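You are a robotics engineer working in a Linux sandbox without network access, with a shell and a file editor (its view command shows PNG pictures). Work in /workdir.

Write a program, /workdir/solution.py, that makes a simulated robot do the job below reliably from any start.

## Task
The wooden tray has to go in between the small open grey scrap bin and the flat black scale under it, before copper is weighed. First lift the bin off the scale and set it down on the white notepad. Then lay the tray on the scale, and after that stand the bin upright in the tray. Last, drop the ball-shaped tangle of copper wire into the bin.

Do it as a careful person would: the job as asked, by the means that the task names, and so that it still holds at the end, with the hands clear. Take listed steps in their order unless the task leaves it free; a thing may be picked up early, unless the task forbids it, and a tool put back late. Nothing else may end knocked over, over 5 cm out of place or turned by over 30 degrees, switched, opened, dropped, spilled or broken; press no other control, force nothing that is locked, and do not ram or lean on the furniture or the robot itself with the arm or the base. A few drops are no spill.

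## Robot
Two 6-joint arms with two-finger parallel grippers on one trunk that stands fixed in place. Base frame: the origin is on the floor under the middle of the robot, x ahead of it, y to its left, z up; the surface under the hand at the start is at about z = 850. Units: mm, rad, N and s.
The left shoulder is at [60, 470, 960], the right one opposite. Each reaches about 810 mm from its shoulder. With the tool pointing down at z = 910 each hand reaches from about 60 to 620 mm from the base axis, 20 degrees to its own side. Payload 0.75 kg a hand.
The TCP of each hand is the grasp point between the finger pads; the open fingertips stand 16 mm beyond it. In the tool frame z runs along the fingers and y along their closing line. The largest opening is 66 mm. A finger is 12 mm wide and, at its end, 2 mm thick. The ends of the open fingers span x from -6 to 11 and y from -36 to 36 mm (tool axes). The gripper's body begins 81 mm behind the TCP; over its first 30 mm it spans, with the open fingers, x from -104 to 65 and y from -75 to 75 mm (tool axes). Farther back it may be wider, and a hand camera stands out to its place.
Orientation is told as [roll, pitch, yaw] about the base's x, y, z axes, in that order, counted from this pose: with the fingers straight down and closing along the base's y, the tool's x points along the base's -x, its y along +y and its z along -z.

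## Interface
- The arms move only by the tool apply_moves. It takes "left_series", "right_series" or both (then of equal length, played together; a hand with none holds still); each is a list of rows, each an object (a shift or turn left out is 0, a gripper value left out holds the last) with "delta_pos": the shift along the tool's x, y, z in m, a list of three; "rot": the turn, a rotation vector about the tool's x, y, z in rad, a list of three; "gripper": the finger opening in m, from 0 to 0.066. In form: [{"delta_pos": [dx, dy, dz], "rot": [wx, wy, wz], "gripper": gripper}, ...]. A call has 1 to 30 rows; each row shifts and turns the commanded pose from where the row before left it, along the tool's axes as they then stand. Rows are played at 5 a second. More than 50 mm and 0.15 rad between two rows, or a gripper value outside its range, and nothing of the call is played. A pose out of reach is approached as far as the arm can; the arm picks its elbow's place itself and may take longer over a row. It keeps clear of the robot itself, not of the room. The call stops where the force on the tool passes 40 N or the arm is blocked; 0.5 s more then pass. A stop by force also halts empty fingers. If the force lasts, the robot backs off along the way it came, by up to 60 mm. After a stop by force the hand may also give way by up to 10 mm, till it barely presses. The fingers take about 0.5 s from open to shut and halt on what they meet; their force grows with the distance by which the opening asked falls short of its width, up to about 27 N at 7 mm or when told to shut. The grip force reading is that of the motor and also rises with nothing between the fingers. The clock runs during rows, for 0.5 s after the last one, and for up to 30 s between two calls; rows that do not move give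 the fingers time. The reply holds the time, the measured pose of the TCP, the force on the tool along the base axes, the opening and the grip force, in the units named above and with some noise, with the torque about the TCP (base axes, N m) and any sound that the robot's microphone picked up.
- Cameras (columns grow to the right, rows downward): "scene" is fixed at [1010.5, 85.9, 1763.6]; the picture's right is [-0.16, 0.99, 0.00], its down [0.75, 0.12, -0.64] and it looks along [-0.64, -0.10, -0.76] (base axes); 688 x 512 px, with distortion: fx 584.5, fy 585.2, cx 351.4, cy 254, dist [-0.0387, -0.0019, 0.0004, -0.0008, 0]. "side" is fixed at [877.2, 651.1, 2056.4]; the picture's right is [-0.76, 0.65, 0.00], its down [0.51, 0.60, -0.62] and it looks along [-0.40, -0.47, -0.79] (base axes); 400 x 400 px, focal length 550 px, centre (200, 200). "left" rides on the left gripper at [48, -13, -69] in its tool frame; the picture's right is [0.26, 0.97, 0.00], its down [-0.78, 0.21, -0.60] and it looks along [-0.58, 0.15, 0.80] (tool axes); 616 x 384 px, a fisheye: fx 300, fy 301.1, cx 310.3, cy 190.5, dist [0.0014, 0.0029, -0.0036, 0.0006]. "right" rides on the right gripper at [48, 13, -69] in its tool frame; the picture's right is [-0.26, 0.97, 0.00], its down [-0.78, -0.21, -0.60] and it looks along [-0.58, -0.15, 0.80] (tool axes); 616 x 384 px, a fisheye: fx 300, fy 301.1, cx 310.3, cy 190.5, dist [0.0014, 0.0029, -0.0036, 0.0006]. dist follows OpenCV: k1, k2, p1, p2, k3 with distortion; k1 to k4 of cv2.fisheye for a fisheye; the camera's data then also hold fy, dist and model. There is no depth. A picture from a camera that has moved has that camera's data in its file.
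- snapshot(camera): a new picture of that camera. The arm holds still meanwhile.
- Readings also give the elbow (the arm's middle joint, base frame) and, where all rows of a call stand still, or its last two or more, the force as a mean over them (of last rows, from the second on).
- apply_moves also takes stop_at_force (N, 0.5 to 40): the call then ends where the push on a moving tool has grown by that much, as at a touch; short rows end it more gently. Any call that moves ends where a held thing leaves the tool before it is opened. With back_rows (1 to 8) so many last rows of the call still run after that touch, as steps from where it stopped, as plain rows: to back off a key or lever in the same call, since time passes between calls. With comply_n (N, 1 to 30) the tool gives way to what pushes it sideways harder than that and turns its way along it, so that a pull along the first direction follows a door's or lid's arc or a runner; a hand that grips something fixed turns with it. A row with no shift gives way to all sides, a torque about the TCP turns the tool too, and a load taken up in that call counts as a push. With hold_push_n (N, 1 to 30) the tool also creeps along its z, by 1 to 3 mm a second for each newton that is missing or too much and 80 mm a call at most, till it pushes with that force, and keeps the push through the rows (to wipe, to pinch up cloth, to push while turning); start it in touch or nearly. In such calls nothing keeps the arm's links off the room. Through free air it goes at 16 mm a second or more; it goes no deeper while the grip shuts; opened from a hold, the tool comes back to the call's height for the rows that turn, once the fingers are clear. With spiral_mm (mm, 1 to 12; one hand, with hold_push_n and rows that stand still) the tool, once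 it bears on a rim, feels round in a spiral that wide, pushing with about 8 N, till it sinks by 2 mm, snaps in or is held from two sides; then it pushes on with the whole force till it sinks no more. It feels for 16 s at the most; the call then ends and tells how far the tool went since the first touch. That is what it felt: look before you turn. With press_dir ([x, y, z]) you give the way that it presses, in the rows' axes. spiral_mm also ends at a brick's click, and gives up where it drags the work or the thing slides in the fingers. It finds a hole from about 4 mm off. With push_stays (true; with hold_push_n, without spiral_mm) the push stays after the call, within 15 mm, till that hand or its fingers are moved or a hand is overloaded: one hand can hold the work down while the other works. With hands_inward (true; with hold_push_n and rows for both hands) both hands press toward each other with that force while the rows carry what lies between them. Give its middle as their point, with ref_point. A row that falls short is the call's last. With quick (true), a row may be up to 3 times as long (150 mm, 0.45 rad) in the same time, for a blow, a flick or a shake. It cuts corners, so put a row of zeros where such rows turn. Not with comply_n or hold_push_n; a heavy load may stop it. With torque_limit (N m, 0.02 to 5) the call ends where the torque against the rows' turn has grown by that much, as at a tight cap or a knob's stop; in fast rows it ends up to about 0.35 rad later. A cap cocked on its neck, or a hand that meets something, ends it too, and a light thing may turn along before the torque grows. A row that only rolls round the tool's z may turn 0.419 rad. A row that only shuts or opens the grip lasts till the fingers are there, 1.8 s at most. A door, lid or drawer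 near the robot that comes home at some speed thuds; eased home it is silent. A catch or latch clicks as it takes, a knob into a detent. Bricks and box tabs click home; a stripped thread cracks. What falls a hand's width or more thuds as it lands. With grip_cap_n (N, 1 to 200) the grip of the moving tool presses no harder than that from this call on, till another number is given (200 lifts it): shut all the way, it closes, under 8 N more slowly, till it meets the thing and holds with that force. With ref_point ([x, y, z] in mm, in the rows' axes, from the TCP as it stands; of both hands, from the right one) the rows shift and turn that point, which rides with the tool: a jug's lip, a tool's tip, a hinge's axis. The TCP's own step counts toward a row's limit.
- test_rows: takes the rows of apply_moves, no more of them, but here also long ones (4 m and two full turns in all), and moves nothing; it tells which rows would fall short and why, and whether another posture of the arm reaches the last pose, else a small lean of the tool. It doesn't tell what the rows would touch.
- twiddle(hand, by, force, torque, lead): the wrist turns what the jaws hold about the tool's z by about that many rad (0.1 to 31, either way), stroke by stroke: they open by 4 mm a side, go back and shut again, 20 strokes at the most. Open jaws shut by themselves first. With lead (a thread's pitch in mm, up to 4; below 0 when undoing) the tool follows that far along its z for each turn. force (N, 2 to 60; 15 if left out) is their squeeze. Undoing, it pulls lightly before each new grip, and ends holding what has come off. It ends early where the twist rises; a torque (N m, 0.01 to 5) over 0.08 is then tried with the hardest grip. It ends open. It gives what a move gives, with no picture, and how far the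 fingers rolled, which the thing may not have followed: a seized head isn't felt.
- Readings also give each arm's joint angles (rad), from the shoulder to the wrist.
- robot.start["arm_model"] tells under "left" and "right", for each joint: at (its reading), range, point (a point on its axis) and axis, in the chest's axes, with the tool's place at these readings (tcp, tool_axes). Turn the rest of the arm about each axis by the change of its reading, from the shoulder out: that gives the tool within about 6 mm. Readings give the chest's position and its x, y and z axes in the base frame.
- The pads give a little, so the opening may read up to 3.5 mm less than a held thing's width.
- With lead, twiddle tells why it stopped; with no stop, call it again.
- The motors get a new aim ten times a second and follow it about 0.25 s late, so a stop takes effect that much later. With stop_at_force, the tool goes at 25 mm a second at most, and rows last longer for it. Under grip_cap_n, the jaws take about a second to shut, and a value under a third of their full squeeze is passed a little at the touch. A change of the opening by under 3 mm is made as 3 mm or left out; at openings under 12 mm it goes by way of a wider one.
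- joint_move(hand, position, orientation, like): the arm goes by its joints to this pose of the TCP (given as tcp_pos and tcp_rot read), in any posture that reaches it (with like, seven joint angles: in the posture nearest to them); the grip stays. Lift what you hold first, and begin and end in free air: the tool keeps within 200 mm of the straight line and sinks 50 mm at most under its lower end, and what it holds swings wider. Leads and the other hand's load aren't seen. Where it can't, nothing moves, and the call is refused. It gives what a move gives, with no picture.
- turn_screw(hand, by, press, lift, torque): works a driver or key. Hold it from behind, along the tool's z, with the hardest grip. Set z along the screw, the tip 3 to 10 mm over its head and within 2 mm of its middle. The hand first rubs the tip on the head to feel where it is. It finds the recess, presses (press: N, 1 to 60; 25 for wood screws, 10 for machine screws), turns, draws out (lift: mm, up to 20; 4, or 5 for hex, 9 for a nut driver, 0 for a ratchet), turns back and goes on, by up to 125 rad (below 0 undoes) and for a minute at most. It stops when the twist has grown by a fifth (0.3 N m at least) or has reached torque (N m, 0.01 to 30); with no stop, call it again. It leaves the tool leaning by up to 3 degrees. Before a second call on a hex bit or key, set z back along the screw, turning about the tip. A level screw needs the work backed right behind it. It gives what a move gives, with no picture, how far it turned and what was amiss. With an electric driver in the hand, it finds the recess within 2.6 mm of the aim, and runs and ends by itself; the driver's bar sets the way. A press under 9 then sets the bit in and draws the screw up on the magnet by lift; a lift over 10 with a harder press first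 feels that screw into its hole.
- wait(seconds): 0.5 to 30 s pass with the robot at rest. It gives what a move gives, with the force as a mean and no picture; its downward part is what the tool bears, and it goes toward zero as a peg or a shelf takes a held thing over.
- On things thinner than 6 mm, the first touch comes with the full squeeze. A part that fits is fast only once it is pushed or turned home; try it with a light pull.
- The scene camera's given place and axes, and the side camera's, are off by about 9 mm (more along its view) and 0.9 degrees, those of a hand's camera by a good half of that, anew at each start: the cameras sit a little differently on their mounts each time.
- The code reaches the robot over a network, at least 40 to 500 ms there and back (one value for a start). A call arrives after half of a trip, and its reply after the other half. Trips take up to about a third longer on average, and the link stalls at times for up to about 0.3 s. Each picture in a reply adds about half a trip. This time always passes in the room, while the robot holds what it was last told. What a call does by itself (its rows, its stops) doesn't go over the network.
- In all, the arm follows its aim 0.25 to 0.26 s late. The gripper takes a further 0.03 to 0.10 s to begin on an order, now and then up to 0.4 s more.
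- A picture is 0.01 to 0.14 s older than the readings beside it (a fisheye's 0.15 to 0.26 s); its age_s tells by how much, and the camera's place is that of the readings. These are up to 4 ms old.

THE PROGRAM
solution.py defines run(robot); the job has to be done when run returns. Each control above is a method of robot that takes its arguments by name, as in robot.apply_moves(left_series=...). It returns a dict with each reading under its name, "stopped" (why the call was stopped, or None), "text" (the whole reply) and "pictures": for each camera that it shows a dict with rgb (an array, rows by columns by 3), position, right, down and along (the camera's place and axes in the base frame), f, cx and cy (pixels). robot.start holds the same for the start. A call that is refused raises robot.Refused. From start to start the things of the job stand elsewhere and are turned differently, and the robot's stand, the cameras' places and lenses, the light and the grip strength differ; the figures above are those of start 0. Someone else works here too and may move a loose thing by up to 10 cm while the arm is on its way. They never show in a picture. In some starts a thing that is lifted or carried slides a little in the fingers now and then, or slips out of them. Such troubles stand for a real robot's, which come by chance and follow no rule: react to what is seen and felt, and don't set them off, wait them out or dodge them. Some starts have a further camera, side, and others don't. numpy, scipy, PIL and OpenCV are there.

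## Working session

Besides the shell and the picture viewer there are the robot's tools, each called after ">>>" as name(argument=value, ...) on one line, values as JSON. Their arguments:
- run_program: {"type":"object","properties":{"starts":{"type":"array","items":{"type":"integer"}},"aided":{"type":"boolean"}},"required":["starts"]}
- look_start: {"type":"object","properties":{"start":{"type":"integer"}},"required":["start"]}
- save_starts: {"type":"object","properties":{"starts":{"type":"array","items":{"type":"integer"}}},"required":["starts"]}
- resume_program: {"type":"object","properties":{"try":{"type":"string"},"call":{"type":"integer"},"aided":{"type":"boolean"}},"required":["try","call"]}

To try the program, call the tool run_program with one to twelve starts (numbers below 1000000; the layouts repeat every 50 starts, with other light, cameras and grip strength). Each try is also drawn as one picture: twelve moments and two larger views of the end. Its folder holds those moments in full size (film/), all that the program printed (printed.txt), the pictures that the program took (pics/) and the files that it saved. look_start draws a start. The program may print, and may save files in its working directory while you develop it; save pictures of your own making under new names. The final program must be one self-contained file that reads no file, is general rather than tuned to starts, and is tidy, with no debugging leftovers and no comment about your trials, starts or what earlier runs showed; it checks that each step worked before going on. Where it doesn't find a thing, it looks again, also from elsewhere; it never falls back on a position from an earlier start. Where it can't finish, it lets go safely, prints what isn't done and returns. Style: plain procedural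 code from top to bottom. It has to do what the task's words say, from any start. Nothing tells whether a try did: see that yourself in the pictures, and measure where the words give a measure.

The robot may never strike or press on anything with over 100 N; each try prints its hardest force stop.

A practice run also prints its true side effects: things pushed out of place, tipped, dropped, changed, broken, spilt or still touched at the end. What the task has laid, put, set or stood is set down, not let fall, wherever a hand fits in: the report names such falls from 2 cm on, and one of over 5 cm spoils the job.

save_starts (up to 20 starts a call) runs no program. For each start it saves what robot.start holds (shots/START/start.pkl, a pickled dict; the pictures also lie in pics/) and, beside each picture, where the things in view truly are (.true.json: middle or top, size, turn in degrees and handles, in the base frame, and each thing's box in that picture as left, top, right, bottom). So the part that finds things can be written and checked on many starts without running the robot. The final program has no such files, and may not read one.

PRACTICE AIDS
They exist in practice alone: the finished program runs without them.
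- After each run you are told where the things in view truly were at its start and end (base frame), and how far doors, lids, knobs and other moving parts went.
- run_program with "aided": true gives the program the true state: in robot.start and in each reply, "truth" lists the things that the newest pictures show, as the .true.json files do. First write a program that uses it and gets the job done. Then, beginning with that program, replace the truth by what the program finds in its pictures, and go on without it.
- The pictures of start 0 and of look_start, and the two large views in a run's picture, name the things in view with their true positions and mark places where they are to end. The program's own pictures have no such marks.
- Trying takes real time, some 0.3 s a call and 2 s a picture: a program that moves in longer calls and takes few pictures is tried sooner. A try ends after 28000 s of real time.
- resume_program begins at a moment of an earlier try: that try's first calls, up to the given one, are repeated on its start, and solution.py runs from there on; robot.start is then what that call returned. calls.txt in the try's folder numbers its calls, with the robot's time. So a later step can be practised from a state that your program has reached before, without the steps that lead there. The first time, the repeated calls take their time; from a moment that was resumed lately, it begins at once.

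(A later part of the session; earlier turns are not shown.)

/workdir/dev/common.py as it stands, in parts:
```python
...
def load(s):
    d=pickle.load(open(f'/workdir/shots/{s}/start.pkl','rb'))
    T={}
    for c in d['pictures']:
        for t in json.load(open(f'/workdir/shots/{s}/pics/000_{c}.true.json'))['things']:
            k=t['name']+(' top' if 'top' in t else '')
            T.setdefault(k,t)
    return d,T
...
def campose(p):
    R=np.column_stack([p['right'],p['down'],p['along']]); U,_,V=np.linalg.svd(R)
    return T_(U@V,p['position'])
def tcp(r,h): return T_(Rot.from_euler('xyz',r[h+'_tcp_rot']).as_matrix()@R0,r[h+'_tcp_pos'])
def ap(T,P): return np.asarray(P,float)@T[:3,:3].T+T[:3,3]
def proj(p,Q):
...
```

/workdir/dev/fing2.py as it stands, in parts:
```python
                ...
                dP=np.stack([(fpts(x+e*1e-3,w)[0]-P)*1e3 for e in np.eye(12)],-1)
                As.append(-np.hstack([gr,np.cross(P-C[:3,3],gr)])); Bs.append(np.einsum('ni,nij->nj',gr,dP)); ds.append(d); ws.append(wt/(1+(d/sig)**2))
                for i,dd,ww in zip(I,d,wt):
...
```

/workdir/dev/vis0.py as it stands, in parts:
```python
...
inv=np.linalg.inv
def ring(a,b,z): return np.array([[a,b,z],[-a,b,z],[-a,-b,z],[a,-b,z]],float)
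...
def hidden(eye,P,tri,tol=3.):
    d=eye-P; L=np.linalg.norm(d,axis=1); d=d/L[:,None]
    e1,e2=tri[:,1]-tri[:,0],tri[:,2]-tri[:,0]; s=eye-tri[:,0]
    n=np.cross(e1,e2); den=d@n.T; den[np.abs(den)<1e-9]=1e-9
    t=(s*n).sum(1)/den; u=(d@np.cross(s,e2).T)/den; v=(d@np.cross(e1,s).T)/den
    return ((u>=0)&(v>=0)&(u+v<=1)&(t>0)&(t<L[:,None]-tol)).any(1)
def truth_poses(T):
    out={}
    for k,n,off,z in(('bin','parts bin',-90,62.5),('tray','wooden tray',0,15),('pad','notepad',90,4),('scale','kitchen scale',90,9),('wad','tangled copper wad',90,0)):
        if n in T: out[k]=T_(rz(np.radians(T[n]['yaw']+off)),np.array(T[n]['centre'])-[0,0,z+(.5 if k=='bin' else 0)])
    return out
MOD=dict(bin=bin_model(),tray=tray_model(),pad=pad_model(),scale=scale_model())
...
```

View /workdir/dev/a.jpg

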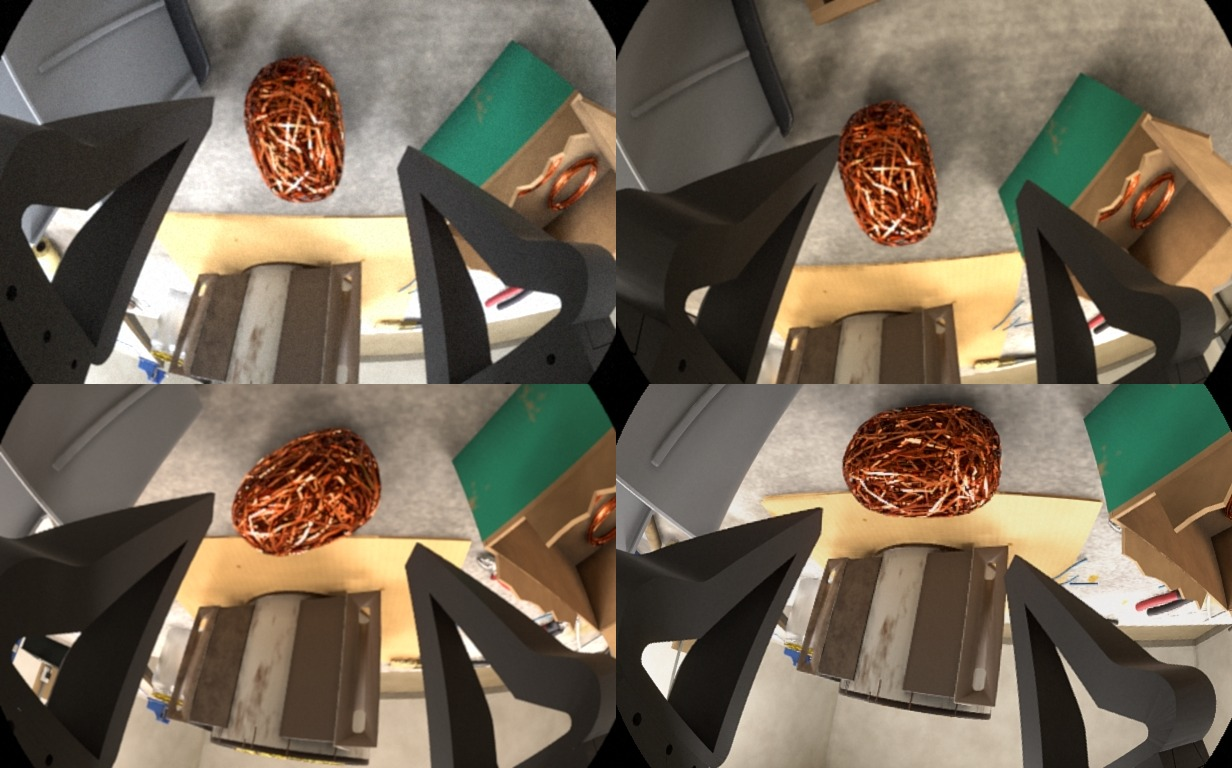

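View /workdir/dev/b.jpg

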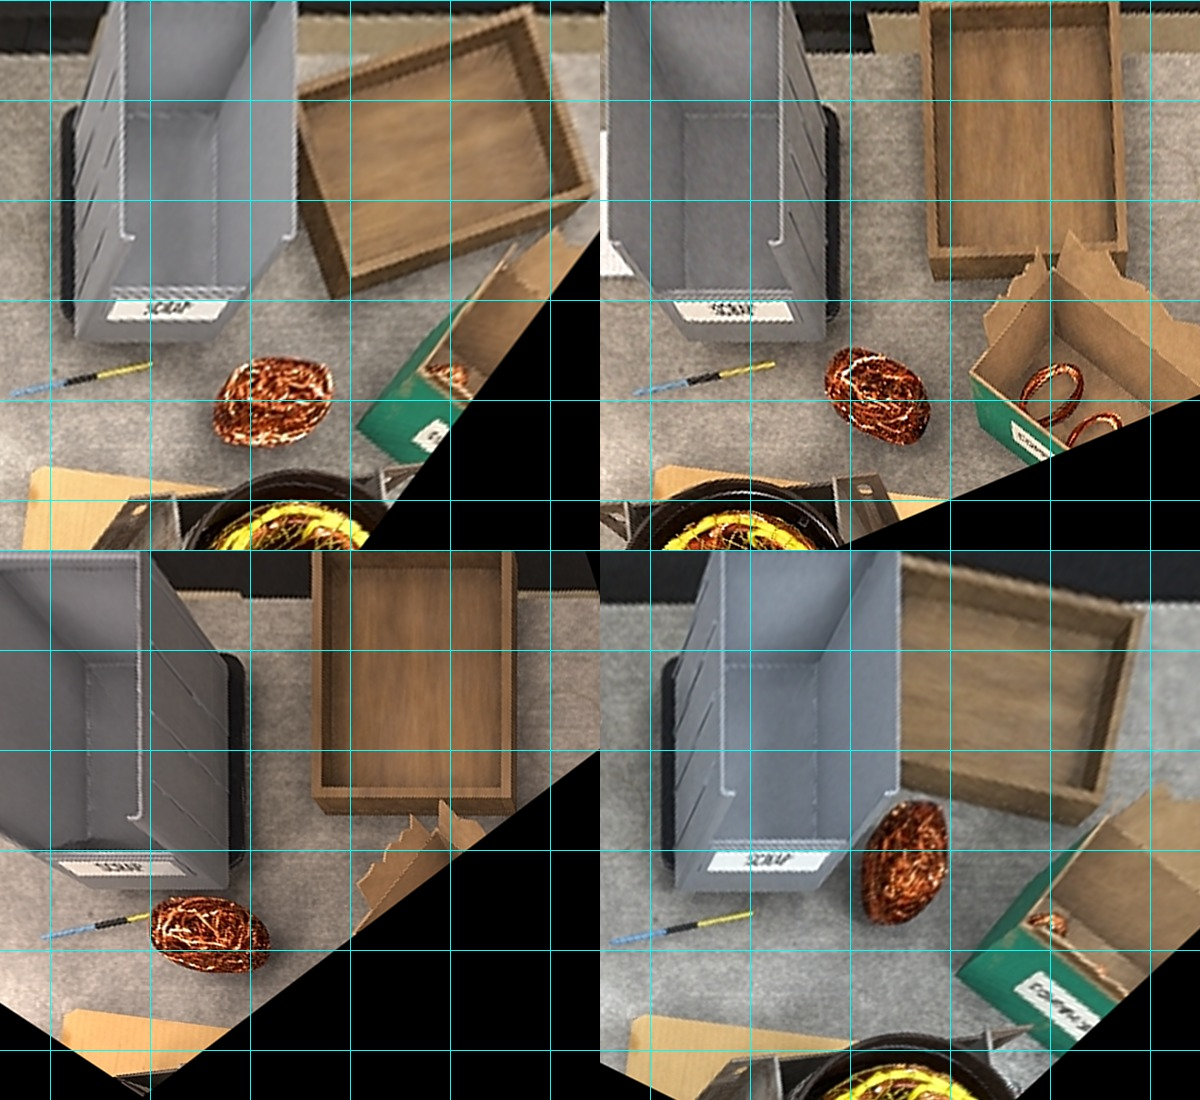

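```bash
cd /workdir/dev; cat > col.py <<'E'
from vis0 import *
np.set_printoptions(precision=2,suppress=True,linewidth=160)
C=pickle.load(open('cams.pkl','rb'))
def grid(a,b,z,x0=0): return np.array([[x0+x,y,z] for x in np.linspace(-a,a,7) for y in np.linspace(-b,b,7)])
PT=dict(tray=('tray',grid(110,80,8)),pad=('pad',grid(75,60,8,-15)),red=('pad',grid(4,60,8,95)),bin=('bin',grid(100,60,3)),binback=('bin',np.array([[-114,y,z] for y in(-50,0,50) for z in(20,50,80)])),binside=('bin',np.array([[x,s*71,z] for x in(-80,0,80) for z in(20,50,80,110) for s in(1,-1)])),label=('bin',np.array([[117,y,z] for y in(-45,-40,40,45) for z in(40,50)])),scale=('scale',np.array([[x,s*80,14] for x in np.linspace(-80,90,12) for s in(1,-1)])),wad=('wad',grid(30,15,25)))
M=np.array([[1/3,1/3,1/3],[1,-1,0],[0,1,-1]])
for cam in('scene','side'):
  st={}
  for s in range(40):
    d,T=load(s); X=truth_poses(T); p=d['pictures'][cam]; c=C[(s,cam)]
    F=np.log(cv2.GaussianBlur(p['rgb'].astype(np.float32),(0,0),1)+20)@M.T.astype(np.float32)
    def at(P):
        u=proj(p,ap(inv(c),P)).astype(np.float32); ok=(u>0).all(1)&(u[:,0]<F.shape[1]-1)&(u[:,1]<F.shape[0]-1); u=u[ok]
        return cv2.remap(F,u[None,:,0],u[None,:,1],1)[0] if len(u) else np.zeros((0,3))
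    tb=at(np.array([[x,y,850] for x in range(330,720,10) for y in range(-550,500,10)])); m=np.median(tb,0)
    for i in range(8):
        w=np.exp(-.5*(((tb-m)/[.2,.03,.03])**2).sum(1)); m=w@tb/w.sum()
    st.setdefault('tableabs',[]).append(m); st.setdefault('med-mode',[]).append(np.median(tb,0)-m)
    tri=np.concatenate([ap(X[k],MOD[k]['tri']) for k in X if k in MOD])
    for k,(n,P) in PT.items():
        P=ap(X[n],P); P=P[~hidden(c[:3,3],P,tri,8)]
        if len(P): 
            v=at(P)-m
            if len(v): st.setdefault(k,[]).append(np.median(v,0)); st.setdefault(k+' within',[]).append(v.std(0))
  print(cam)
  for k,v in st.items():
    v=np.array(v)
    if 'within' not in k: print('%9s'%k,v.mean(0),v.std(0),v.min(0),v.max(0),np.mean(st.get(k+' within',[0]),0))
E
python3 col.py
```

```text
scene
 tableabs [5.18 0.06 0.09] [0.09 0.03 0.03] [5.   0.01 0.03] [5.38 0.12 0.15] 0.0
 med-mode [-0.11 -0.    0.  ] [0.03 0.   0.  ] [-0.19 -0.   -0.  ] [-0.06  0.    0.  ] 0.0
     tray [-0.35  0.16  0.2 ] [0.07 0.01 0.01] [-0.51  0.14  0.18] [-0.19  0.17  0.22] [0.14 0.01 0.02]
      pad [ 0.41 -0.06 -0.08] [0.07 0.02 0.02] [ 0.24 -0.09 -0.13] [ 0.55 -0.02 -0.03] [0.01 0.   0.  ]
      red [-0.44  0.64 -0.08] [0.08 0.07 0.01] [-0.57  0.44 -0.1 ] [-0.26  0.75 -0.04] [0.03 0.04 0.01]
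      bin [-0.31 -0.06 -0.09] [0.06 0.   0.  ] [-0.46 -0.06 -0.1 ] [-0.21 -0.06 -0.08] [0.08 0.   0.01]
  binback [-0.29 -0.06 -0.09] [0.05 0.   0.  ] [-0.43 -0.07 -0.1 ] [-0.19 -0.06 -0.08] [0.09 0.   0.  ]
  binside [-0.25 -0.05 -0.08] [0.15 0.01 0.01] [-0.51 -0.06 -0.09] [-0.04 -0.04 -0.06] [0.08 0.01 0.02]
    label [ 0.29 -0.04 -0.03] [0.05 0.01 0.01] [ 0.18 -0.07 -0.07] [ 0.38 -0.02 -0.02] [0.02 0.   0.  ]
    scale [-1.14 -0.04 -0.08] [0.19 0.01 0.01] [-1.37 -0.05 -0.1 ] [-0.15 -0.03 -0.06] [0.04 0.01 0.01]
      wad [-0.75  0.57  0.39] [0.08 0.02 0.03] [-0.91  0.52  0.32] [-0.55  0.62  0.44] [0.27 0.11 0.08]
side
 tableabs [5.17 0.06 0.08] [0.1  0.02 0.03] [5.01 0.   0.02] [5.44 0.1  0.14] 0.0
 med-mode [-0.12 -0.    0.  ] [0.07 0.   0.  ] [-0.4 -0.  -0. ] [-0.05  0.    0.  ] 0.0
     tray [-0.36  0.16  0.2 ] [0.08 0.   0.01] [-0.58  0.15  0.19] [-0.24  0.17  0.22] [0.13 0.01 0.02]
      pad [ 0.41 -0.06 -0.08] [0.09 0.02 0.02] [ 0.18 -0.1  -0.12] [ 0.54 -0.01 -0.02] [0.01 0.   0.  ]
      red [-0.42  0.57 -0.08] [0.08 0.09 0.01] [-0.58  0.3  -0.1 ] [-0.23  0.69 -0.02] [0.04 0.04 0.01]
      bin [-0.32 -0.06 -0.09] [0.07 0.   0.01] [-0.6  -0.07 -0.1 ] [-0.23 -0.05 -0.08] [0.07 0.   0.  ]
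  binback [-0.3  -0.06 -0.09] [0.05 0.   0.01] [-0.48 -0.07 -0.1 ] [-0.2  -0.06 -0.08] [0.09 0.   0.  ]
  binside [-0.26 -0.05 -0.08] [0.15 0.01 0.01] [-0.65 -0.06 -0.1 ] [-0.08 -0.04 -0.06] [0.07 0.01 0.02]
    label [ 0.25 -0.04 -0.03] [0.1  0.01 0.01] [-0.1  -0.09 -0.06] [ 0.38 -0.02 -0.01] [0.02 0.   0.  ]
    scale [-1.16 -0.03 -0.07] [0.15 0.01 0.01] [-1.54 -0.04 -0.08] [-0.91 -0.01 -0.04] [0.03 0.01 0.01]
      wad [-0.63  0.54  0.36] [0.08 0.03 0.06] [-0.85  0.47  0.24] [-0.51  0.59  0.44] [0.23 0.11 0.08]
```

```bash
cd /workdir/dev; cat > see.py <<'E'
import cv2
import numpy as np
from numpy.linalg import inv, norm
from scipy.ndimage import gaussian_filter1d
from scipy.spatial.transform import Rotation

# Lengths are in mm and angles in rad. A pose is a 4 x 4 matrix in the base frame.
TABLE = 850.0
DEG = np.pi / 180
UP = np.array([0.0, 0.0, 1.0])
HANDS = ("left", "right")


# ---------------------------------------------------------------- geometry

def turn(vector):
    return Rotation.from_rotvec(vector).as_matrix()


def angles(matrix):
    return Rotation.from_matrix(matrix[:3, :3]).as_rotvec()


def pose(matrix, place):
    result = np.eye(4)
    result[:3, :3], result[:3, 3] = matrix[:3, :3], place
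    return result


def level(place, yaw):
    return pose(turn(yaw * UP), place)


def shifted(frame, by):
    return pose(frame, frame[:3, 3] + by)


def twisted(frame, twist, pivot):
    """The frame turned about the pivot by twist[3:] and shifted by twist[:3]."""
    spin = turn(twist[3:])
    return pose(spin @ frame[:3, :3], spin @ (frame[:3, 3] - pivot) + pivot + twist[:3])


def placed(frame, points):
    return np.asarray(points, float) @ frame[:3, :3].T + frame[:3, 3]


def yaw_of(frame):
    return np.arctan2(frame[1, 0], frame[0, 0])


def tilt_of(frame):
    return np.arccos(min(frame[2, 2], 1.0))


def wrap(angle, period=2 * np.pi):
    return (angle + period / 2) % period - period / 2


# ---------------------------------------------------------------- shapes
# Each thing's frame lies in the middle of its underside, with x along its length.

def corners(half_x, half_y, z):
    return np.array([[half_x, half_y, z], [-half_x, half_y, z], [-half_x, -half_y, z], [half_x, -half_y, z]], float)


def sides(ring, trim=4):
    return [(ring[i], ring[(i + 1) % 4], trim) for i in range(4)]


def walls(upper, lower):
    return [(upper[i], upper[(i + 1) % 4], lower[(i + 1) % 4], lower[i]) for i in range(4)]


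def patch(half_x, half_y, z):
    return [[x, y, z] for x in np.linspace(-half_x, half_x, 5) for y in np.linspace(-half_y, half_y, 4)]


def shape(edges, faces=(), spots=(), step=12):
    """Points along the edges with their directions, the faces as triangles, and spots of plain colour."""
    points, ways = [], []
    for start, end, trim in edges:
        length = norm(np.subtract(end, start))
        way = np.subtract(end, start) / length
        count = max(1, round((length - 2 * trim) / step))
        for along in trim + (np.arange(count) + 0.5) * (length - 2 * trim) / count:
            points.append(start + along * way)
            ways.append(way)
    quads = np.array(faces, float).reshape(-1, 4, 3)
    return {"points": np.array(points), "ways": np.array(ways), "spots": np.array(spots, float),
            "faces": np.concatenate([quads[:, [0, 1, 2]], quads[:, [0, 2, 3]]])}


def bin_shape(a=118.5, b=73.0, a0=113.4, b0=71.5, hf=67.7, po=62.7, l0=32, l1=58.4, lw=52.8, lx=116, w=2.7, fx=116):
    rim, foot = corners(a, b, 125), corners(a0, b0, 0)
    lip = np.array([[fx, -po, hf], [fx, po, hf]])
    posts = np.array([[a, -po, 125], [a, po, 125]])
    label = np.array([[lx - .5, -lw, l0], [lx - .5, lw, l0], [lx + .5, lw, l1], [lx + .5, -lw, l1]])
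    edges = sides(rim, 8)[:3] + sides(corners(a - w, b - w, 125), 8)[:3] + sides(foot, 8) + sides(label, 2)
    edges += [(lip[0], lip[1], 4), (lip[0], posts[0], 4), (lip[1], posts[1], 4)]
    faces = walls(rim, foot)[:3] + [foot, (foot[3], foot[0], lip[1], lip[0]),
                                    (foot[3], lip[0], posts[0], rim[3]), (foot[0], lip[1], posts[1], rim[0])]
    return shape(edges, faces, patch(90, 62, 5) + patch(90, 62, 110))


def tray_shape(a=130, b=100, w=10, fl=8):
    rim, foot, inner, floor = corners(a, b, 30), corners(a, b, 0), corners(a - w, b - w, 30), corners(a - w, b - w, fl)
    return shape(sides(rim) + sides(foot) + sides(inner) + sides(floor),
                 walls(rim, foot) + walls(rim, inner) + walls(inner, floor) + [floor], patch(120, 90, 20))


def pad_shape(a=105.3, b=74.7, h=7, s=84):
    top = corners(a, b, h)
    return shape(sides(top) + [([s, -b, h], [s, b, h], 4)], [top], np.add(patch(85, 66, h), [-11, 0, 0]))


def scale_shape(a=110, b=84.5, h=12.6):
    top = corners(a, b, h)
    return shape(sides(top, 20), [top], patch(100, 78, h))


def finger_shape():
    edges = []
    for side in (1, -1):
        outer, tip, front, back, root = np.array([[15.9, 49.3, -20], [8.5, 33.9, 15.9], [8.5, 32.8, 15.9],
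                                                  [-1.3, 32.7, 15.9], [-23, 38.7, -45]]) * [1, side, 1]
        edges += [(outer, tip, 2), (front, back, 2), (back, root, 4)]
    return shape(edges, step=3)


SHAPES = {"bin": bin_shape(), "tray": tray_shape(), "pad": pad_shape(), "scale": scale_shape(),
          "wad": shape([], [], patch(32, 18, 36)), "fingers": finger_shape()}
WAD = np.array([48.5, 30.5, 36.0])  # half sizes of the rounded lump
POWER = [1.6]
# Mean and spread of brightness, red over green and green over blue (logarithms, less the table's).
COLOURS = {"bin": ((-0.18, -0.06, -0.09), (0.25, 0.03, 0.035)), "tray": ((-0.25, 0.16, 0.2), (0.35, 0.045, 0.06)),
           "pad": ((0.52, -0.06, -0.08), (0.16, 0.07, 0.08)), "scale": ((-1.0, -0.04, -0.08), (0.35, 0.05, 0.06)),
           "wad": ((-0.6, 0.57, 0.39), (0.5, 0.2, 0.17))}


def wad_extreme(normals):
    """The points of the wad's skin (about its middle) that have these outward normals."""
    q = POWER[0]
    scaled = normals * WAD
    return WAD * np.sign(scaled) * (np.abs(scaled) / norm(scaled, q, axis=-1, keepdims=True)) ** (q - 1)


def wad_outline(eye):
    """Points and directions of the wad's outline as seen from the eye, in the wad's frame."""
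    eye = eye - WAD[2] * UP
    toward = eye / norm(eye)
    first = np.cross(toward, [0.36, 0.48, 0.8])
    first /= norm(first)
    around = np.linspace(0, 2 * np.pi, 48, endpoint=False)[:, None]
    outward = np.cos(around) * first + np.sin(around) * np.cross(toward, first)
    normals = outward
    for _ in range(4):
        sine = np.minimum((wad_extreme(normals) * normals).sum(1, keepdims=True) / norm(eye), 0.95)
        normals = outward * np.sqrt(1 - sine ** 2) + toward * sine
    return wad_extreme(normals) + WAD[2] * UP, np.cross(toward, outward)


# ---------------------------------------------------------------- pictures

def project(view, camera, points):
    """Pixels of points in a picture taken from the given camera pose."""
    x, y, z = np.moveaxis((points - camera[:3, 3]) @ camera[:3, :3], -1, 0)
    k = view.get("dist", np.zeros(5))
    if view.get("model") == "fisheye":
        radius = np.hypot(x, y) + 1e-9
        angle = np.arctan2(radius, z)
        gain = angle * np.polyval([k[3], k[2], k[1], k[0], 1], angle ** 2) / radius
        u, v = x * gain, y * gain
    else:
        x, y = x / z, y / z
        square = x * x + y * y
        gain = 1 + square * (k[0] + square * (k[1] + square * k[4])) + 2 * k[2] * y + 2 * k[3] * x
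        u, v = x * gain + k[3] * square, y * gain + k[2] * square
    return np.stack([view["f"] * u + view["cx"], view.get("fy", view["f"]) * v + view["cy"]], -1)


def sample(image, pixels):
    flat = pixels.reshape(len(pixels), -1, 2).astype(np.float32)
    values = cv2.remap(image, flat, None, cv2.INTER_LINEAR, borderMode=cv2.BORDER_REPLICATE)
    return values.reshape(pixels.shape[:-1] + image.shape[2:])


def inside(view, pixels, margin=4):
    return ((pixels > margin) & (pixels < np.array(view["rgb"].shape[1::-1]) - 1 - margin)).all(-1)


def make_view(name, picture, balls):
    """A picture with its camera's told pose, the balls that stand for the robot in it and its edge layers."""
    axes = Rotation.from_matrix(np.column_stack([picture["right"], picture["down"], picture["along"]]))
    log = np.log(picture["rgb"].astype(np.float32) + 20)
    redness = log[..., 0] - log[..., 1]
    copper = cv2.morphologyEx(np.clip(redness, 0.15, 0.45), cv2.MORPH_CLOSE, np.ones((5, 5)))
    return dict(picture, name=name, told=pose(axes.as_matrix(), picture["position"]), balls=balls,
                log=log, copper=np.dstack([copper] * 3))


def hidden(eye, points, faces, balls):
    """Which points have a triangle or a ball (x, y, z, radius) between them and the eye."""
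    rays = points - eye
    length = norm(rays, axis=1, keepdims=True)
    rays = rays / length
    one, two, back = faces[:, 1] - faces[:, 0], faces[:, 2] - faces[:, 0], eye - faces[:, 0]
    normals = np.cross(one, two)
    slant = -rays @ normals.T + 1e-9
    depth = (back * normals).sum(1) / slant
    u, v = -rays @ np.cross(back, two).T / slant, -rays @ np.cross(one, back).T / slant
    behind_face = (u >= 0) & (v >= 0) & (u + v <= 1) & (depth > 0) & (depth < length - 3)
    depth = rays @ (balls[:, :3] - eye).T
    behind_ball = (norm(balls[:, :3] - eye, axis=1) ** 2 - depth ** 2 < balls[:, 3] ** 2) & (depth > 0) & (depth < length)
    return behind_face.any(1) | behind_ball.any(1)


def outline(view, poses, name):
    """The points of a thing's edges that the view shows, and the edges' directions there."""
    camera, frame = poses[view["name"]], poses[name]
    points, ways = SHAPES[name]["points"], SHAPES[name]["ways"]
    balls = view["balls"]
    if name == "wad":
        points, ways = wad_outline(placed(inv(frame), camera[:3, 3]))
    elif "wad" in poses:
        balls = np.vstack([balls, np.append(placed(poses["wad"], WAD[2] * UP), 42)])
    points, ways = placed(frame, points), ways @ frame[:3, :3].T
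    faces = np.concatenate([placed(poses[other], SHAPES[other]["faces"]) for other in poses if other in SHAPES])
    shown = inside(view, project(view, camera, points)) & ((points - camera[:3, 3]) @ camera[:3, 2] > 5)
    shown &= ~hidden(camera[:3, 3], points, faces, balls)
    return points[shown], ways[shown]


def measure(view, camera, layer, points, ways, reach):
    """Look across each edge for steps in the picture.

    Returns how a shift of each point moves it across its edge, and the offsets and strengths of the
    best steps. The unit is a pixel, or more where a pixel is finer than the shapes are known.
    """
    pixels = project(view, camera, points)
    slopes = np.stack([project(view, camera, points + axis) - pixels for axis in np.eye(3)], 1)
    along = np.einsum("ni,nij->nj", ways, slopes)
    size = norm(along, axis=1, keepdims=True)
    along = along / size
    across = along[:, ::-1] * [-1, 1]
    slopes = np.einsum("nij,nj->ni", slopes, across)
    unit = np.hypot(1, 0.5 * norm(slopes, axis=1, keepdims=True))
    offsets = np.arange(-reach - 1, reach + 1.1, 0.5)
    comb = (pixels[:, None, None] + offsets[:, None, None] * (across * unit)[:, None, None]
            + np.linspace(-1, 1, 5)[:, None] * (along * np.clip(5 * size, 1, 5))[:, None, None])
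    rise = norm(gaussian_filter1d(sample(view[layer], comb).mean(2), 1.0, axis=1, order=1), axis=2)
    before, here, after = rise[:, :-2], rise[:, 1:-1], rise[:, 2:]
    places = offsets[1:-1] + 0.25 * (before - after) / np.minimum(before - 2 * here + after, -1e-6)
    strength = np.where((here > before) & (here >= after), here ** 2 / (here ** 2 + 0.025 ** 2), 0)
    best = np.argsort(-here * (strength > 0), axis=1)[:, :3 + reach // 4]
    return slopes / unit, np.take_along_axis(places, best, 1), np.take_along_axis(strength, best, 1)


def fit(views, poses, names, free, reach=12, tries=60):
    """Adjust poses till the named things' edges lie on steps in the pictures.

    free gives a pivot and the six spreads (shift, turn) for each thing or camera that may move.
    Returns the new poses and how well each named thing then matches, from 0 to 1.
    """
    poses, first = dict(poses), dict(poses)
    spread = np.concatenate([np.maximum(spreads, 1e-6) for _, spreads in free.values()])
    state = np.zeros(len(spread))
    for reach, tries, widths in ((reach, tries, np.geomspace(reach / 3, 1, 10)), (6, 1, (2, 1.5, 1)), (4, 1, (1, 1, 0.8))):
        rows, places, strengths, owners = [], [], [], []
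        for view in views:
            for name in names:
                points, ways = outline(view, poses, name)
                if len(points) < 4:
                    continue
                slopes, place, strength = measure(view, poses[view["name"]], "copper" if name == "wad" else "log",
                                                  points, ways, reach)
                rows.append(np.hstack([np.hstack([slopes, np.cross(points - pivot, slopes)])
                                       * ((key == name) - (key == view["name"])) for key, (pivot, _) in free.items()]))
                places.append(place)
                strengths.append(strength)
                owners += [name] * len(points)
        if not rows:
            return first, dict.fromkeys(names, 0.0)
        rows, strengths = np.vstack(rows) * spread, np.vstack(strengths)
        places = np.vstack(places) + (rows @ state)[:, None]
        products = (rows[:, :, None] * rows[:, None, :]).reshape(len(rows), -1)
        guesses = state + np.random.default_rng(0).normal(size=(tries, len(state))) * (np.arange(tries) > 0)[:, None]
        for width in widths:
            pull = strengths * np.exp(-0.5 * ((places - (guesses @ rows.T)[..., None]) / width) ** 2)
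            match, target = pull.max(2), places[np.arange(len(rows)), pull.argmax(2)]
            normal = (match @ products).reshape(tries, len(state), -1) + np.eye(len(state)) * width ** 2
            guesses = np.linalg.solve(normal, ((match * target) @ rows)[..., None])[..., 0]
        best = np.argmax(match.sum(1) - 1.5 * (guesses ** 2).sum(1))
        state = guesses[best]
        for (key, (pivot, _)), twist in zip(free.items(), (state * spread).reshape(-1, 6)):
            poses[key] = twisted(first[key], twist, pivot)
    owners = np.array(owners)
    return poses, {name: match[best][owners == name].sum() / max((owners == name).sum(), 20) for name in names}


def spreads(xy, z, tilt, yaw):
    return np.array([xy, xy, z, tilt * DEG, tilt * DEG, yaw * DEG])


def likeness(view, camera, name):
    """How much each pixel has the thing's colour, from 0 to 1, with the table as the grey card."""
    tones = np.log(cv2.GaussianBlur(view["rgb"].astype(np.float32), (0, 0), 1) + 20)
    tones = tones @ np.float32([[1 / 3, 1, 0], [1 / 3, -1, 1], [1 / 3, 0, -1]])
    pixels = project(view, camera, np.mgrid[330:720:10, -550:500:10, TABLE:TABLE + 1].reshape(3, -1).T)
    mean, spread = np.float32(COLOURS[name])
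    table = np.median(sample(tones, pixels[inside(view, pixels)]), axis=0)
    return np.exp(-0.5 * (((tones - table - mean) / spread) ** 2).sum(2))


def candidates(view, camera, name, height, near, radius):
    """The likeliest upright poses of a thing at this height, by its colour and the run of its edges."""
    colour = likeness(view, camera, name)
    smooth = cv2.GaussianBlur(view["copper" if name == "wad" else "log"], (0, 0), 1.2)
    dy, dx = np.gradient(smooth, axis=(0, 1))
    runs = np.dstack([(dx * dx - dy * dy).sum(2), 2 * (dx * dy).sum(2)]) / ((dx * dx + dy * dy).sum(2) + 0.002)[..., None]
    runs = 2 * cv2.GaussianBlur(runs, (0, 0), 2)
    grid = np.mgrid[-radius:radius:8, -radius:radius:8, height:height + 1].reshape(3, -1).T + [near[0], near[1], 0]
    grid = grid[(grid[:, 0] > 220) & (grid[:, 0] < 850)]
    spots = project(view, camera, grid[:, None] + SHAPES[name]["spots"] * [0.5, 0.5, 1])
    share = (sample(colour, spots) * inside(view, spots)).mean(1)
    grid = grid[np.argsort(-share)[:min(1200, 1 + (share > 0.12).sum())]]
    bare, found = dict(view, balls=np.zeros((0, 4))), []
    for yaw in np.arange(0, 360 if name in ("bin", "pad") else 180, 7.5) * DEG:
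        frame = level(grid[0], yaw)
        points, ways = (part[::2] for part in outline(bare, {view["name"]: camera, name: frame}, name))
        if not len(points):
            continue
        dx, dy = (project(view, camera, points + ways) - project(view, camera, points)).T
        wanted = np.stack([dy * dy - dx * dx, -2 * dx * dy], 1) / (dx * dx + dy * dy)[:, None]
        moves = (grid - grid[0])[:, None]
        score = (sample(runs, project(view, camera, points + moves)) * wanted).sum(2).mean(1)
        score += sample(colour, project(view, camera, placed(frame, SHAPES[name]["spots"]) + moves)).mean(1)
        found.append((score.max(), level(grid[score.argmax()], yaw)))
    return [frame for _, frame in sorted(found, key=lambda entry: -entry[0])[:4]]


def find(views, poses, name, height, near=(480, 0), radius=640):
    """Search for a thing standing at this height. Returns its pose and its match, or None and 0."""
    options = [poses[name]] if name in poses else []
    for view in views:
        options += candidates(view, poses[view["name"]], name, height, near, radius)
    best, best_match = None, 0.0
    for frame in options:
        frame = level([*frame[:2, 3], height], yaw_of(frame))
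        fitted, match = fit(views, dict(poses, **{name: frame}), [name], {name: (frame[:3, 3], spreads(8, 0, 0, 4))}, tries=12)
        if match[name] > best_match:
            best, best_match = fitted[name], match[name]
    return best, best_match
E
cat > tst.py <<'E'
from see import *
import pickle, common
from common import load, tcp
from vis0 import truth_poses
np.set_printoptions(precision=2,suppress=True,linewidth=170)
NB=np.zeros((0,4))
def tposes(T):
    X=truth_poses(T)
    if 'wad' in X: X['wad']=shifted(X['wad'],[0,0,-36])
    return X
def finger_balls(T,w):
    return np.array([np.append(placed(T,[x,s*(w/2+y),z]),r) for s in(1,-1) for x,y,z,r in((3,1,11,8),(2,3,0,11),(0,6,-13,16),(-2,10,-30,23),(-4,16,-50,30))])
def draw(view,poses,names,z=1.5):
    im=cv2.resize(view['rgb'][:,:,::-1],None,fx=z,fy=z,interpolation=cv2.INTER_CUBIC)
    for n in names:
        P,D=outline(view,poses,n)
        for u in project(view,poses[view['name']],P): cv2.circle(im,tuple(np.int32(((u+.5)*z-.5)*16)),18,(0,255,0),-1,cv2.LINE_AA,4)
    return im
def mosaic(ims,n,fn='a.jpg'):
    ims=ims+[ims[0]*0]*(-len(ims)%n)
    cv2.imwrite(fn,np.vstack([np.hstack(ims[i:i+n]) for i in range(0,len(ims),n)]),[1,90])
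E
cat > t1.py <<'E'
from tst import *
import time
CM=pickle.load(open('cams.pkl','rb'))
for s in range(0,40):
    d,T=load(s); X=tposes(T); v=make_view('scene',d['pictures']['scene'],NB); t0=time.time()
    P={'scene':v['told']}; o=f'{s}'
    for n,h in(('bin',868),('tray',850),('pad',850),('wad',850)):
        P[n],q=find([v],P,n,h)
        o+=f' | {n} {q:.2f} {np.round(P[n][:2,3]-X[n][:2,3])} {wrap(yaw_of(P[n])-yaw_of(X[n]),np.pi*(2 if n in("bin","pad") else 1))/DEG:.0f}'
    print(o,'%.1f'%(time.time()-t0))
E
OMP_NUM_THREADS=1 python3 t1.py
```

```text
0 | bin 0.69 [11.  7.] 1 | tray 0.70 [11.  5.] 1 | pad 0.84 [13. 14.] 1 | wad 0.79 [9. 8.] -1 1.4
1 | bin 0.70 [-19.   7.] 1 | tray 0.84 [-24.   8.] 0 | pad 0.86 [-21.   7.] 1 | wad 0.76 [-21.  10.] 1 1.4
2 | bin 0.70 [10. -9.] 0 | tray 0.70 [ 10. -13.] 1 | pad 0.86 [13. -5.] 1 | wad 0.85 [ 8. -9.] 0 1.3
3 | bin 0.73 [ 7. -5.] 0 | tray 0.76 [ 7. -8.] -0 | pad 0.86 [ 9. -3.] 0 | wad 0.72 [ 5. -7.] -0 1.3
4 | bin 0.73 [10. -0.] -0 | tray 0.57 [17. -5.] 1 | pad 0.80 [12.  6.] -1 | wad 0.87 [ 8. -3.] -1 1.3
5 | bin 0.71 [22. -8.] 0 | tray 0.61 [ 25. -12.] -1 | pad 0.86 [ 23. -10.] -1 | wad 0.64 [22. -9.] -1 1.3
6 | bin 0.57 [-1. 13.] 1 | tray 0.59 [-15.  18.] 1 | pad 0.92 [ 7. 12.] 2 | wad 0.57 [ 1. 19.] 4 1.2
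7 | bin 0.61 [-5. -6.] 0 | tray 0.57 [-8. -3.] 0 | pad 0.78 [-11. -10.] 0 | wad 0.64 [-6. -4.] -2 1.2
8 | bin 0.72 [ 6. -6.] 0 | tray 0.83 [ 8. -5.] 0 | pad 0.98 [ 6. -7.] 0 | wad 0.56 [ 6. -4.] 2 1.2
9 | bin 0.66 [ 5. -5.] -0 | tray 0.70 [ 23. -20.] -0 | pad 0.74 [ 6. -4.] -1 | wad 0.85 [ 5. -7.] -3 1.2
10 | bin 0.65 [ -7. -21.] 0 | tray 0.62 [  7. -32.] -1 | pad 0.64 [ -5. -11.] -0 | wad 0.93 [ -7. -25.] -1 1.2
11 | bin 0.67 [5. 1.] -1 | tray 0.92 [9. 3.] -1 | pad 0.88 [-1.  1.] -1 | wad 0.62 [ 8. -0.] 0 1.2
12 | bin 0.57 [-20. -10.] 1 | tray 0.75 [-23.  -8.] 1 | pad 0.84 [-17. -11.] 1 | wad 0.68 [-18.  -9.] 4 1.2
13 | bin 0.70 [  6. -10.] 0 | tray 0.89 [ 7. -9.] 0 | pad 0.96 [  7. -11.] 0 | wad 0.56 [ 7. -9.] -3 1.2
14 | bin 0.72 [-5.  9.] 0 | tray 0.82 [-9.  5.] 1 | pad 0.84 [-1. 11.] 1 | wad 0.77 [-7.  9.] -1 1.2
15 | bin 0.66 [15.  2.] -1 | tray 0.74 [31. -7.] -1 | pad 0.74 [16.  3.] -1 | wad 0.85 [15. -6.] -2 1.2
16 | bin 0.73 [ -4. -11.] -0 | tray 0.81 [ 2. -8.] -0 | pad 0.81 [-10. -16.] -0 | wad 0.51 [ -2. -11.] 5 1.2
17 | bin 0.67 [ -9. -13.] -0 | tray 0.75 [ -1. -10.] -1 | pad 0.74 [-17. -19.] -2 | wad 0.63 [ -5. -13.] 3 1.2
18 | bin 0.62 [ -4. -15.] 1 | tray 0.58 [-10.  -9.] -0 | pad 0.74 [ -7. -22.] 1 | wad 0.59 [-2. -9.] -4 1.2
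19 | bin 0.68 [20. 21.] -0 | tray 0.60 [21. 17.] 0 | pad 0.72 [30. 32.] 0 | wad 0.80 [18. 19.] -1 1.2
20 | bin 0.45 [-2.  0.] -1 | tray 0.53 [-3.  5.] -0 | pad 0.60 [-9. -8.] -1 | wad 0.58 [ 2. -0.] -6 1.2
21 | bin 0.60 [-25.  -3.] -0 | tray 0.52 [-22.   2.] -1 | pad 0.65 [-34.  -8.] -1 | wad 0.61 [-20.   0.] -4 1.2
22 | bin 0.70 [ 8. -9.] 0 | tray 0.52 [ 11. -14.] 1 | pad 0.91 [  8. -10.] 0 | wad 0.69 [  9. -12.] -0 1.3
23 | bin 0.50 [-13.   1.] -0 | tray 0.67 [-26.   8.] -0 | pad 0.59 [-20.  -6.] 0 | wad 0.58 [-7.  3.] 6 1.2
24 | bin 0.59 [-19.  12.] -0 | tray 0.56 [-32.  13.] 0 | pad 0.82 [-29.  10.] -0 | wad 0.58 [-15.  15.] -3 1.2
25 | bin 0.64 [  1. -15.] 0 | tray 0.81 [  2. -11.] -0 | pad 0.93 [ -3. -23.] -0 | wad 0.56 [ 5. -9.] 6 1.2
26 | bin 0.60 [-4. -1.] -0 | tray 0.72 [-6.  2.] 0 | pad 0.77 [-7. -5.] -0 | wad 0.52 [-2. -3.] -5 1.2
27 | bin 0.61 [-29.   9.] -1 | tray 0.77 [-28.   8.] -1 | pad 0.90 [-34.   8.] -0 | wad 0.60 [-25.   6.] -5 1.2
28 | bin 0.62 [-10. -16.] 0 | tray 0.77 [-10. -13.] 0 | pad 0.70 [-14. -24.] -1 | wad 0.54 [ -7. -13.] -3 1.3
29 | bin 0.71 [-1.  0.] -1 | tray 0.85 [2. 4.] -1 | pad 0.90 [-6. -2.] -0 | wad 0.53 [ 0. -3.] 4 1.2
30 | bin 0.64 [-2. 17.] -1 | tray 0.74 [-2. 23.] -1 | pad 0.97 [-3. 18.] -1 | wad 0.58 [-1. 16.] -4 1.2
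31 | bin 0.51 [  0. -25.] 1 | tray 0.68 [ -2. -22.] 0 | pad 0.65 [ -3. -34.] 0 | wad 0.50 [  3. -18.] 8 1.2
32 | bin 0.66 [-20.  18.] -1 | tray 0.65 [-21.  24.] -1 | pad 0.91 [-20.  18.] -0 | wad 0.76 [-16.  17.] -4 1.2
33 | bin 0.65 [6. 7.] 0 | tray 0.71 [ 4. 11.] 0 | pad 0.95 [8. 6.] 1 | wad 0.58 [ 9. 10.] -5 1.2
34 | bin 0.65 [22. -8.] 0 | tray 0.61 [ 25. -24.] -0 | pad 0.79 [27. -4.] -1 | wad 0.87 [21. -9.] -2 1.2
35 | bin 0.56 [-36.  10.] -0 | tray 0.65 [-51.  15.] 0 | pad 0.56 [-43.   5.] -1 | wad 0.61 [-33.  11.] 3 1.2
36 | bin 0.65 [-17.  11.] 0 | tray 0.60 [-20.  14.] 0 | pad 0.90 [-18.   9.] 1 | wad 0.55 [-16.  12.] 3 1.2
37 | bin 0.69 [ 5. -2.] -0 | tray 0.64 [-3. -5.] 0 | pad 0.79 [5. 1.] -1 | wad 0.73 [ 3. -3.] -2 1.2
38 | bin 0.46 [-22.   2.] 1 | tray 0.71 [-33.  -1.] 1 | pad 0.55 [-25. -18.] 2 | wad 0.59 [-23.  -1.] 6 1.2
39 | bin 0.55 [-41.   1.] 1 | tray 0.71 [-46.   2.] -0 | pad 0.53 [-53. -13.] -0 | wad 0.46 [-37.  -3.] 15 1.2
```

```bash
cd /workdir/dev; cat >> tst.py <<'E'
HT=dict(bin=868,tray=850,pad=850,wad=850)
def calibrate(views):
    P={v['name']:v['told'] for v in views}; v=views[0]
    for k in range(2):
        for n,h in HT.items(): P[n],q=find([v],P,n,h)
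        free={n:(P[n][:3,3],spreads(25,0,0,2)) for n in HT}
        P,q=fit([v],P,list(HT),dict(free,scene=(P['scene'][:3,3],spreads(7,7,.6,.6))),reach=6,tries=1)
    if len(views)>1:
        P,q2=fit(views[1:],P,list(HT),dict(side=(P['side'][:3,3],spreads(15,10,1,1))),reach=28,tries=200)
        free={n:(P[n][:3,3],spreads(25,0,0,2)) for n in HT}
        free.update({v['name']:(P[v['name']][:3,3],spreads(7,7,.6,.6)) for v in views})
        P,q=fit(views,P,list(HT),free,reach=6,tries=1); q['side']=np.mean(list(q2.values()))
    return P,q
E
cat > t2.py <<'E'
from tst import *
import time,sys
CM=pickle.load(open('cams.pkl','rb')); R={}
for s in range(0,40):
  d,T=load(s); X=tposes(T); o=f'{s}'
  for cams in(('scene',),('scene','side')):
    V=[make_view(c,d['pictures'][c],NB) for c in cams]; t0=time.time()
    P,q=calibrate(V); G=CM[(s,'scene')]@inv(P['scene'])
    o+=f" || tilt {tilt_of(G)/DEG:.2f} z {(G@P['bin'])[2,3]-868:.1f} q {min(q.values()):.2f}"
    A=np.array([P[n][:2,3] for n in('bin','tray','pad')]); B=np.array([X[n][:2,3] for n in('bin','tray','pad')]); a,b=A-A.mean(0),B-B.mean(0)
    th=np.arctan2(np.cross(np.c_[a,[0]*3],np.c_[b,[0]*3])[:,2].sum(),(a*b).sum()); Rz=turn(th*UP)[:2,:2]
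    o+=' e '+' '.join('%.1f'%norm(Rz@(P[n][:2,3]-A.mean(0))+B.mean(0)-X[n][:2,3]) for n in HT)+' off %s'%np.round(A.mean(0)-B.mean(0))
    R[(s,len(cams))]=P
  print(o,'%.2f'%q['side'])
pickle.dump(R,open('cal.pkl','wb'))
E
OMP_NUM_THREADS=1 python3 t2.py
```

```text
0 || tilt 0.55 z 3.8 q 0.70 e 1.6 0.7 2.1 0.0 off [2. 7.] || tilt 0.53 z 3.4 q 0.72 e 1.4 0.7 1.6 0.3 off [2. 6.] 0.86
1 || tilt 0.32 z -0.7 q 0.72 e 0.9 0.4 0.9 0.5 off [-6.  7.] || tilt 0.37 z -0.2 q 0.72 e 1.1 0.7 1.7 1.0 off [-5. 10.] 0.86
2 || tilt 0.32 z -1.3 q 0.72 e 1.3 0.5 0.9 0.6 off [  3. -13.] || tilt 0.35 z -0.4 q 0.77 e 1.1 0.6 1.4 0.5 off [  4. -11.] 0.86
3 || tilt 0.33 z 2.1 q 0.68 e 0.2 0.9 0.8 1.3 off [-0. -6.] || tilt 0.31 z 1.6 q 0.72 e 0.2 0.6 0.7 0.7 off [-1. -7.] 0.85
4 || tilt 0.65 z 6.0 q 0.74 e 1.4 2.8 4.2 3.7 off [-0.  4.] || tilt 0.31 z 3.2 q 0.76 e 0.0 1.5 1.5 1.4 off [-1. -3.] 0.89
5 || tilt 0.23 z 0.1 q 0.55 e 0.3 0.4 0.6 1.7 off [ 8. -2.] || tilt 0.16 z 1.1 q 0.69 e 0.1 0.1 0.0 0.4 off [ 9. -1.] 0.85
6 || tilt 0.10 z 0.6 q 0.54 e 0.7 0.0 0.7 2.0 off [ 6. -1.] || tilt 0.02 z 1.2 q 0.65 e 0.4 0.4 0.8 0.7 off [ 6. -2.] 0.84
7 || tilt 0.30 z -0.1 q 0.74 e 0.9 0.3 1.2 0.8 off [ 3. -5.] || tilt 0.13 z 0.6 q 0.78 e 0.4 0.2 0.3 0.0 off [ 4. -3.] 0.88
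8 || tilt 0.24 z 0.6 q 0.56 e 0.9 0.6 1.4 0.7 off [5. 1.] || tilt 0.18 z 0.5 q 0.70 e 0.5 0.4 0.9 1.1 off [5. 1.] 0.83
9 || tilt 1.54 z 14.5 q 0.68 e 10.2 14.1 5.2 12.6 off [  9. -14.] || tilt 1.49 z 18.3 q 0.62 e 10.2 15.3 6.3 11.7 off [  8. -13.] 0.66
10 || tilt 1.22 z 10.1 q 0.70 e 1.9 4.8 3.2 2.2 off [-21. -12.] || tilt 0.31 z 3.7 q 0.78 e 0.4 1.6 1.2 1.6 off [-19.  -7.] 0.81
11 || tilt 0.16 z 1.4 q 0.71 e 0.6 0.1 0.5 0.2 off [8. 7.] || tilt 0.27 z 3.4 q 0.71 e 0.6 0.6 0.9 1.0 off [8. 8.] 0.85
12 || tilt 0.56 z 6.3 q 0.68 e 0.2 1.5 1.7 1.9 off [-11. -12.] || tilt 0.52 z 6.0 q 0.72 e 0.4 1.3 1.7 1.7 off [-10. -12.] 0.85
13 || tilt 0.33 z 3.8 q 0.71 e 0.2 0.9 1.1 1.4 off [ 2. -6.] || tilt 0.45 z 5.1 q 0.73 e 0.7 1.1 1.7 1.3 off [ 2. -4.] 0.82
14 || tilt 0.35 z -0.1 q 0.68 e 0.4 0.4 0.5 1.3 off [-4.  4.] || tilt 0.34 z 0.3 q 0.75 e 0.2 0.6 0.6 1.3 off [-4.  4.] 0.86
15 || tilt 1.88 z 14.6 q 0.64 e 7.0 7.0 2.4 9.0 off [25. -2.] || tilt 1.89 z 2.2 q 0.56 e 3.6 2.6 1.4 5.5 off [18.  8.] 0.71
16 || tilt 0.02 z 1.1 q 0.57 e 0.6 0.3 0.5 1.0 off [4. 0.] || tilt 0.11 z 1.8 q 0.60 e 0.6 0.6 0.7 0.7 off [3. 0.] 0.81
17 || tilt 0.12 z 1.5 q 0.71 e 0.2 0.4 0.5 0.9 off [-0.  1.] || tilt 0.26 z 2.3 q 0.70 e 0.1 1.0 1.1 0.9 off [-0.  2.] 0.82
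18 || tilt 0.33 z 2.2 q 0.62 e 0.7 1.1 1.8 0.9 off [ 4. -4.] || tilt 0.32 z 2.5 q 0.73 e 0.8 1.3 2.1 0.8 off [ 4. -3.] 0.85
19 || tilt 0.35 z 0.0 q 0.70 e 0.5 0.4 0.6 1.3 off [3. 9.] || tilt 0.34 z 0.9 q 0.75 e 0.4 0.6 0.7 1.3 off [2. 9.] 0.87
20 || tilt 0.30 z 3.0 q 0.70 e 0.3 0.7 0.9 0.9 off [ 8. -3.] || tilt 0.22 z 2.6 q 0.75 e 0.3 0.6 0.9 0.3 off [ 8. -3.] 0.87
21 || tilt 0.31 z 1.8 q 0.76 e 0.4 1.1 1.5 1.6 off [-9. 10.] || tilt 0.28 z 1.7 q 0.77 e 0.3 0.9 1.3 1.3 off [-9.  9.] 0.84
22 || tilt 0.17 z 2.3 q 0.62 e 0.5 1.3 0.7 1.9 off [ 2. -4.] || tilt 0.37 z 3.3 q 0.71 e 0.8 1.1 1.8 1.7 off [ 4. -2.] 0.85
23 || tilt 0.20 z 3.5 q 0.73 e 0.3 1.1 1.1 1.7 off [ 8. -7.] || tilt 0.34 z 4.4 q 0.72 e 0.5 0.9 1.4 1.5 off [ 9. -7.] 0.79
24 || tilt 0.41 z 3.1 q 0.75 e 0.9 1.7 2.5 1.9 off [-5. 17.] || tilt 0.38 z 3.1 q 0.78 e 0.7 1.6 2.2 2.0 off [-5. 17.] 0.84
25 || tilt 0.23 z 0.8 q 0.57 e 1.1 0.5 1.6 1.6 off [9. 1.] || tilt 0.29 z 1.0 q 0.49 e 1.3 0.8 2.1 2.0 off [9. 2.] 0.74
26 || tilt 0.31 z 3.4 q 0.64 e 0.6 2.1 1.4 2.6 off [ 3. -5.] || tilt 0.28 z 3.0 q 0.59 e 0.3 1.5 1.3 2.0 off [ 3. -5.] 0.79
27 || tilt 0.38 z 3.5 q 0.62 e 0.8 1.2 0.6 1.2 off [-21.  11.] || tilt 0.30 z 3.3 q 0.71 e 0.6 1.1 0.5 1.3 off [-20.  11.] 0.84
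28 || tilt 0.08 z -0.3 q 0.62 e 0.1 0.3 0.3 0.5 off [-5. -4.] || tilt 0.11 z 0.6 q 0.72 e 0.4 0.3 0.6 0.5 off [-6. -2.] 0.84
29 || tilt 0.20 z 0.6 q 0.54 e 0.3 0.2 0.1 2.2 off [2. 5.] || tilt 0.22 z 1.1 q 0.59 e 0.6 0.3 0.8 0.1 off [3. 6.] 0.82
30 || tilt 0.54 z 5.5 q 0.71 e 0.4 0.9 1.3 1.6 off [-1. 12.] || tilt 0.47 z 5.0 q 0.75 e 0.2 0.9 1.1 1.2 off [-0. 12.] 0.87
31 || tilt 0.15 z -0.5 q 0.55 e 0.8 0.1 0.8 1.7 off [ 8. -6.] || tilt 0.22 z 1.1 q 0.57 e 0.6 0.5 1.1 0.8 off [ 7. -6.] 0.80
32 || tilt 0.33 z 6.2 q 0.76 e 0.3 0.9 1.2 1.9 off [-7. 12.] || tilt 0.32 z 6.0 q 0.77 e 0.5 0.8 1.3 1.3 off [-7. 12.] 0.82
33 || tilt 0.36 z 3.3 q 0.61 e 0.1 0.8 0.8 1.6 off [4. 4.] || tilt 0.36 z 3.8 q 0.73 e 0.1 1.0 0.9 1.4 off [4. 4.] 0.88
34 || tilt 0.44 z 4.6 q 0.71 e 0.5 0.9 1.4 1.7 off [ 7. -1.] || tilt 0.51 z 4.9 q 0.73 e 0.8 0.8 1.5 1.8 off [ 6. -0.] 0.85
35 || tilt 0.68 z 8.9 q 0.70 e 1.0 1.1 2.1 2.9 off [-12.   2.] || tilt 0.40 z 7.1 q 0.75 e 0.6 1.1 1.7 2.0 off [-10.  -1.] 0.87
36 || tilt 0.56 z 3.6 q 0.62 e 0.9 0.8 1.1 0.8 off [-14.   7.] || tilt 0.65 z 4.5 q 0.72 e 0.9 0.8 1.3 1.2 off [-14.   7.] 0.85
37 || tilt 2.51 z 8.8 q 0.61 e 0.3 0.5 0.7 1.2 off [-2.  5.] || tilt 2.75 z 8.9 q 0.70 e 0.6 0.6 0.8 1.5 off [-6.  5.] 0.84
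38 || tilt 1.31 z -30.1 q 0.44 e 4.7 8.5 10.7 13.5 off [-37. -14.] || tilt 1.51 z -10.4 q 0.50 e 4.3 3.5 2.4 3.1 off [-9.  3.] 0.50
39 || tilt 1.58 z -23.6 q 0.43 e 2.3 5.3 4.6 5.6 off [-26.  10.] || tilt 1.62 z -17.7 q 0.45 e 2.3 3.7 2.8 5.9 off [-25.  13.] 0.64
```

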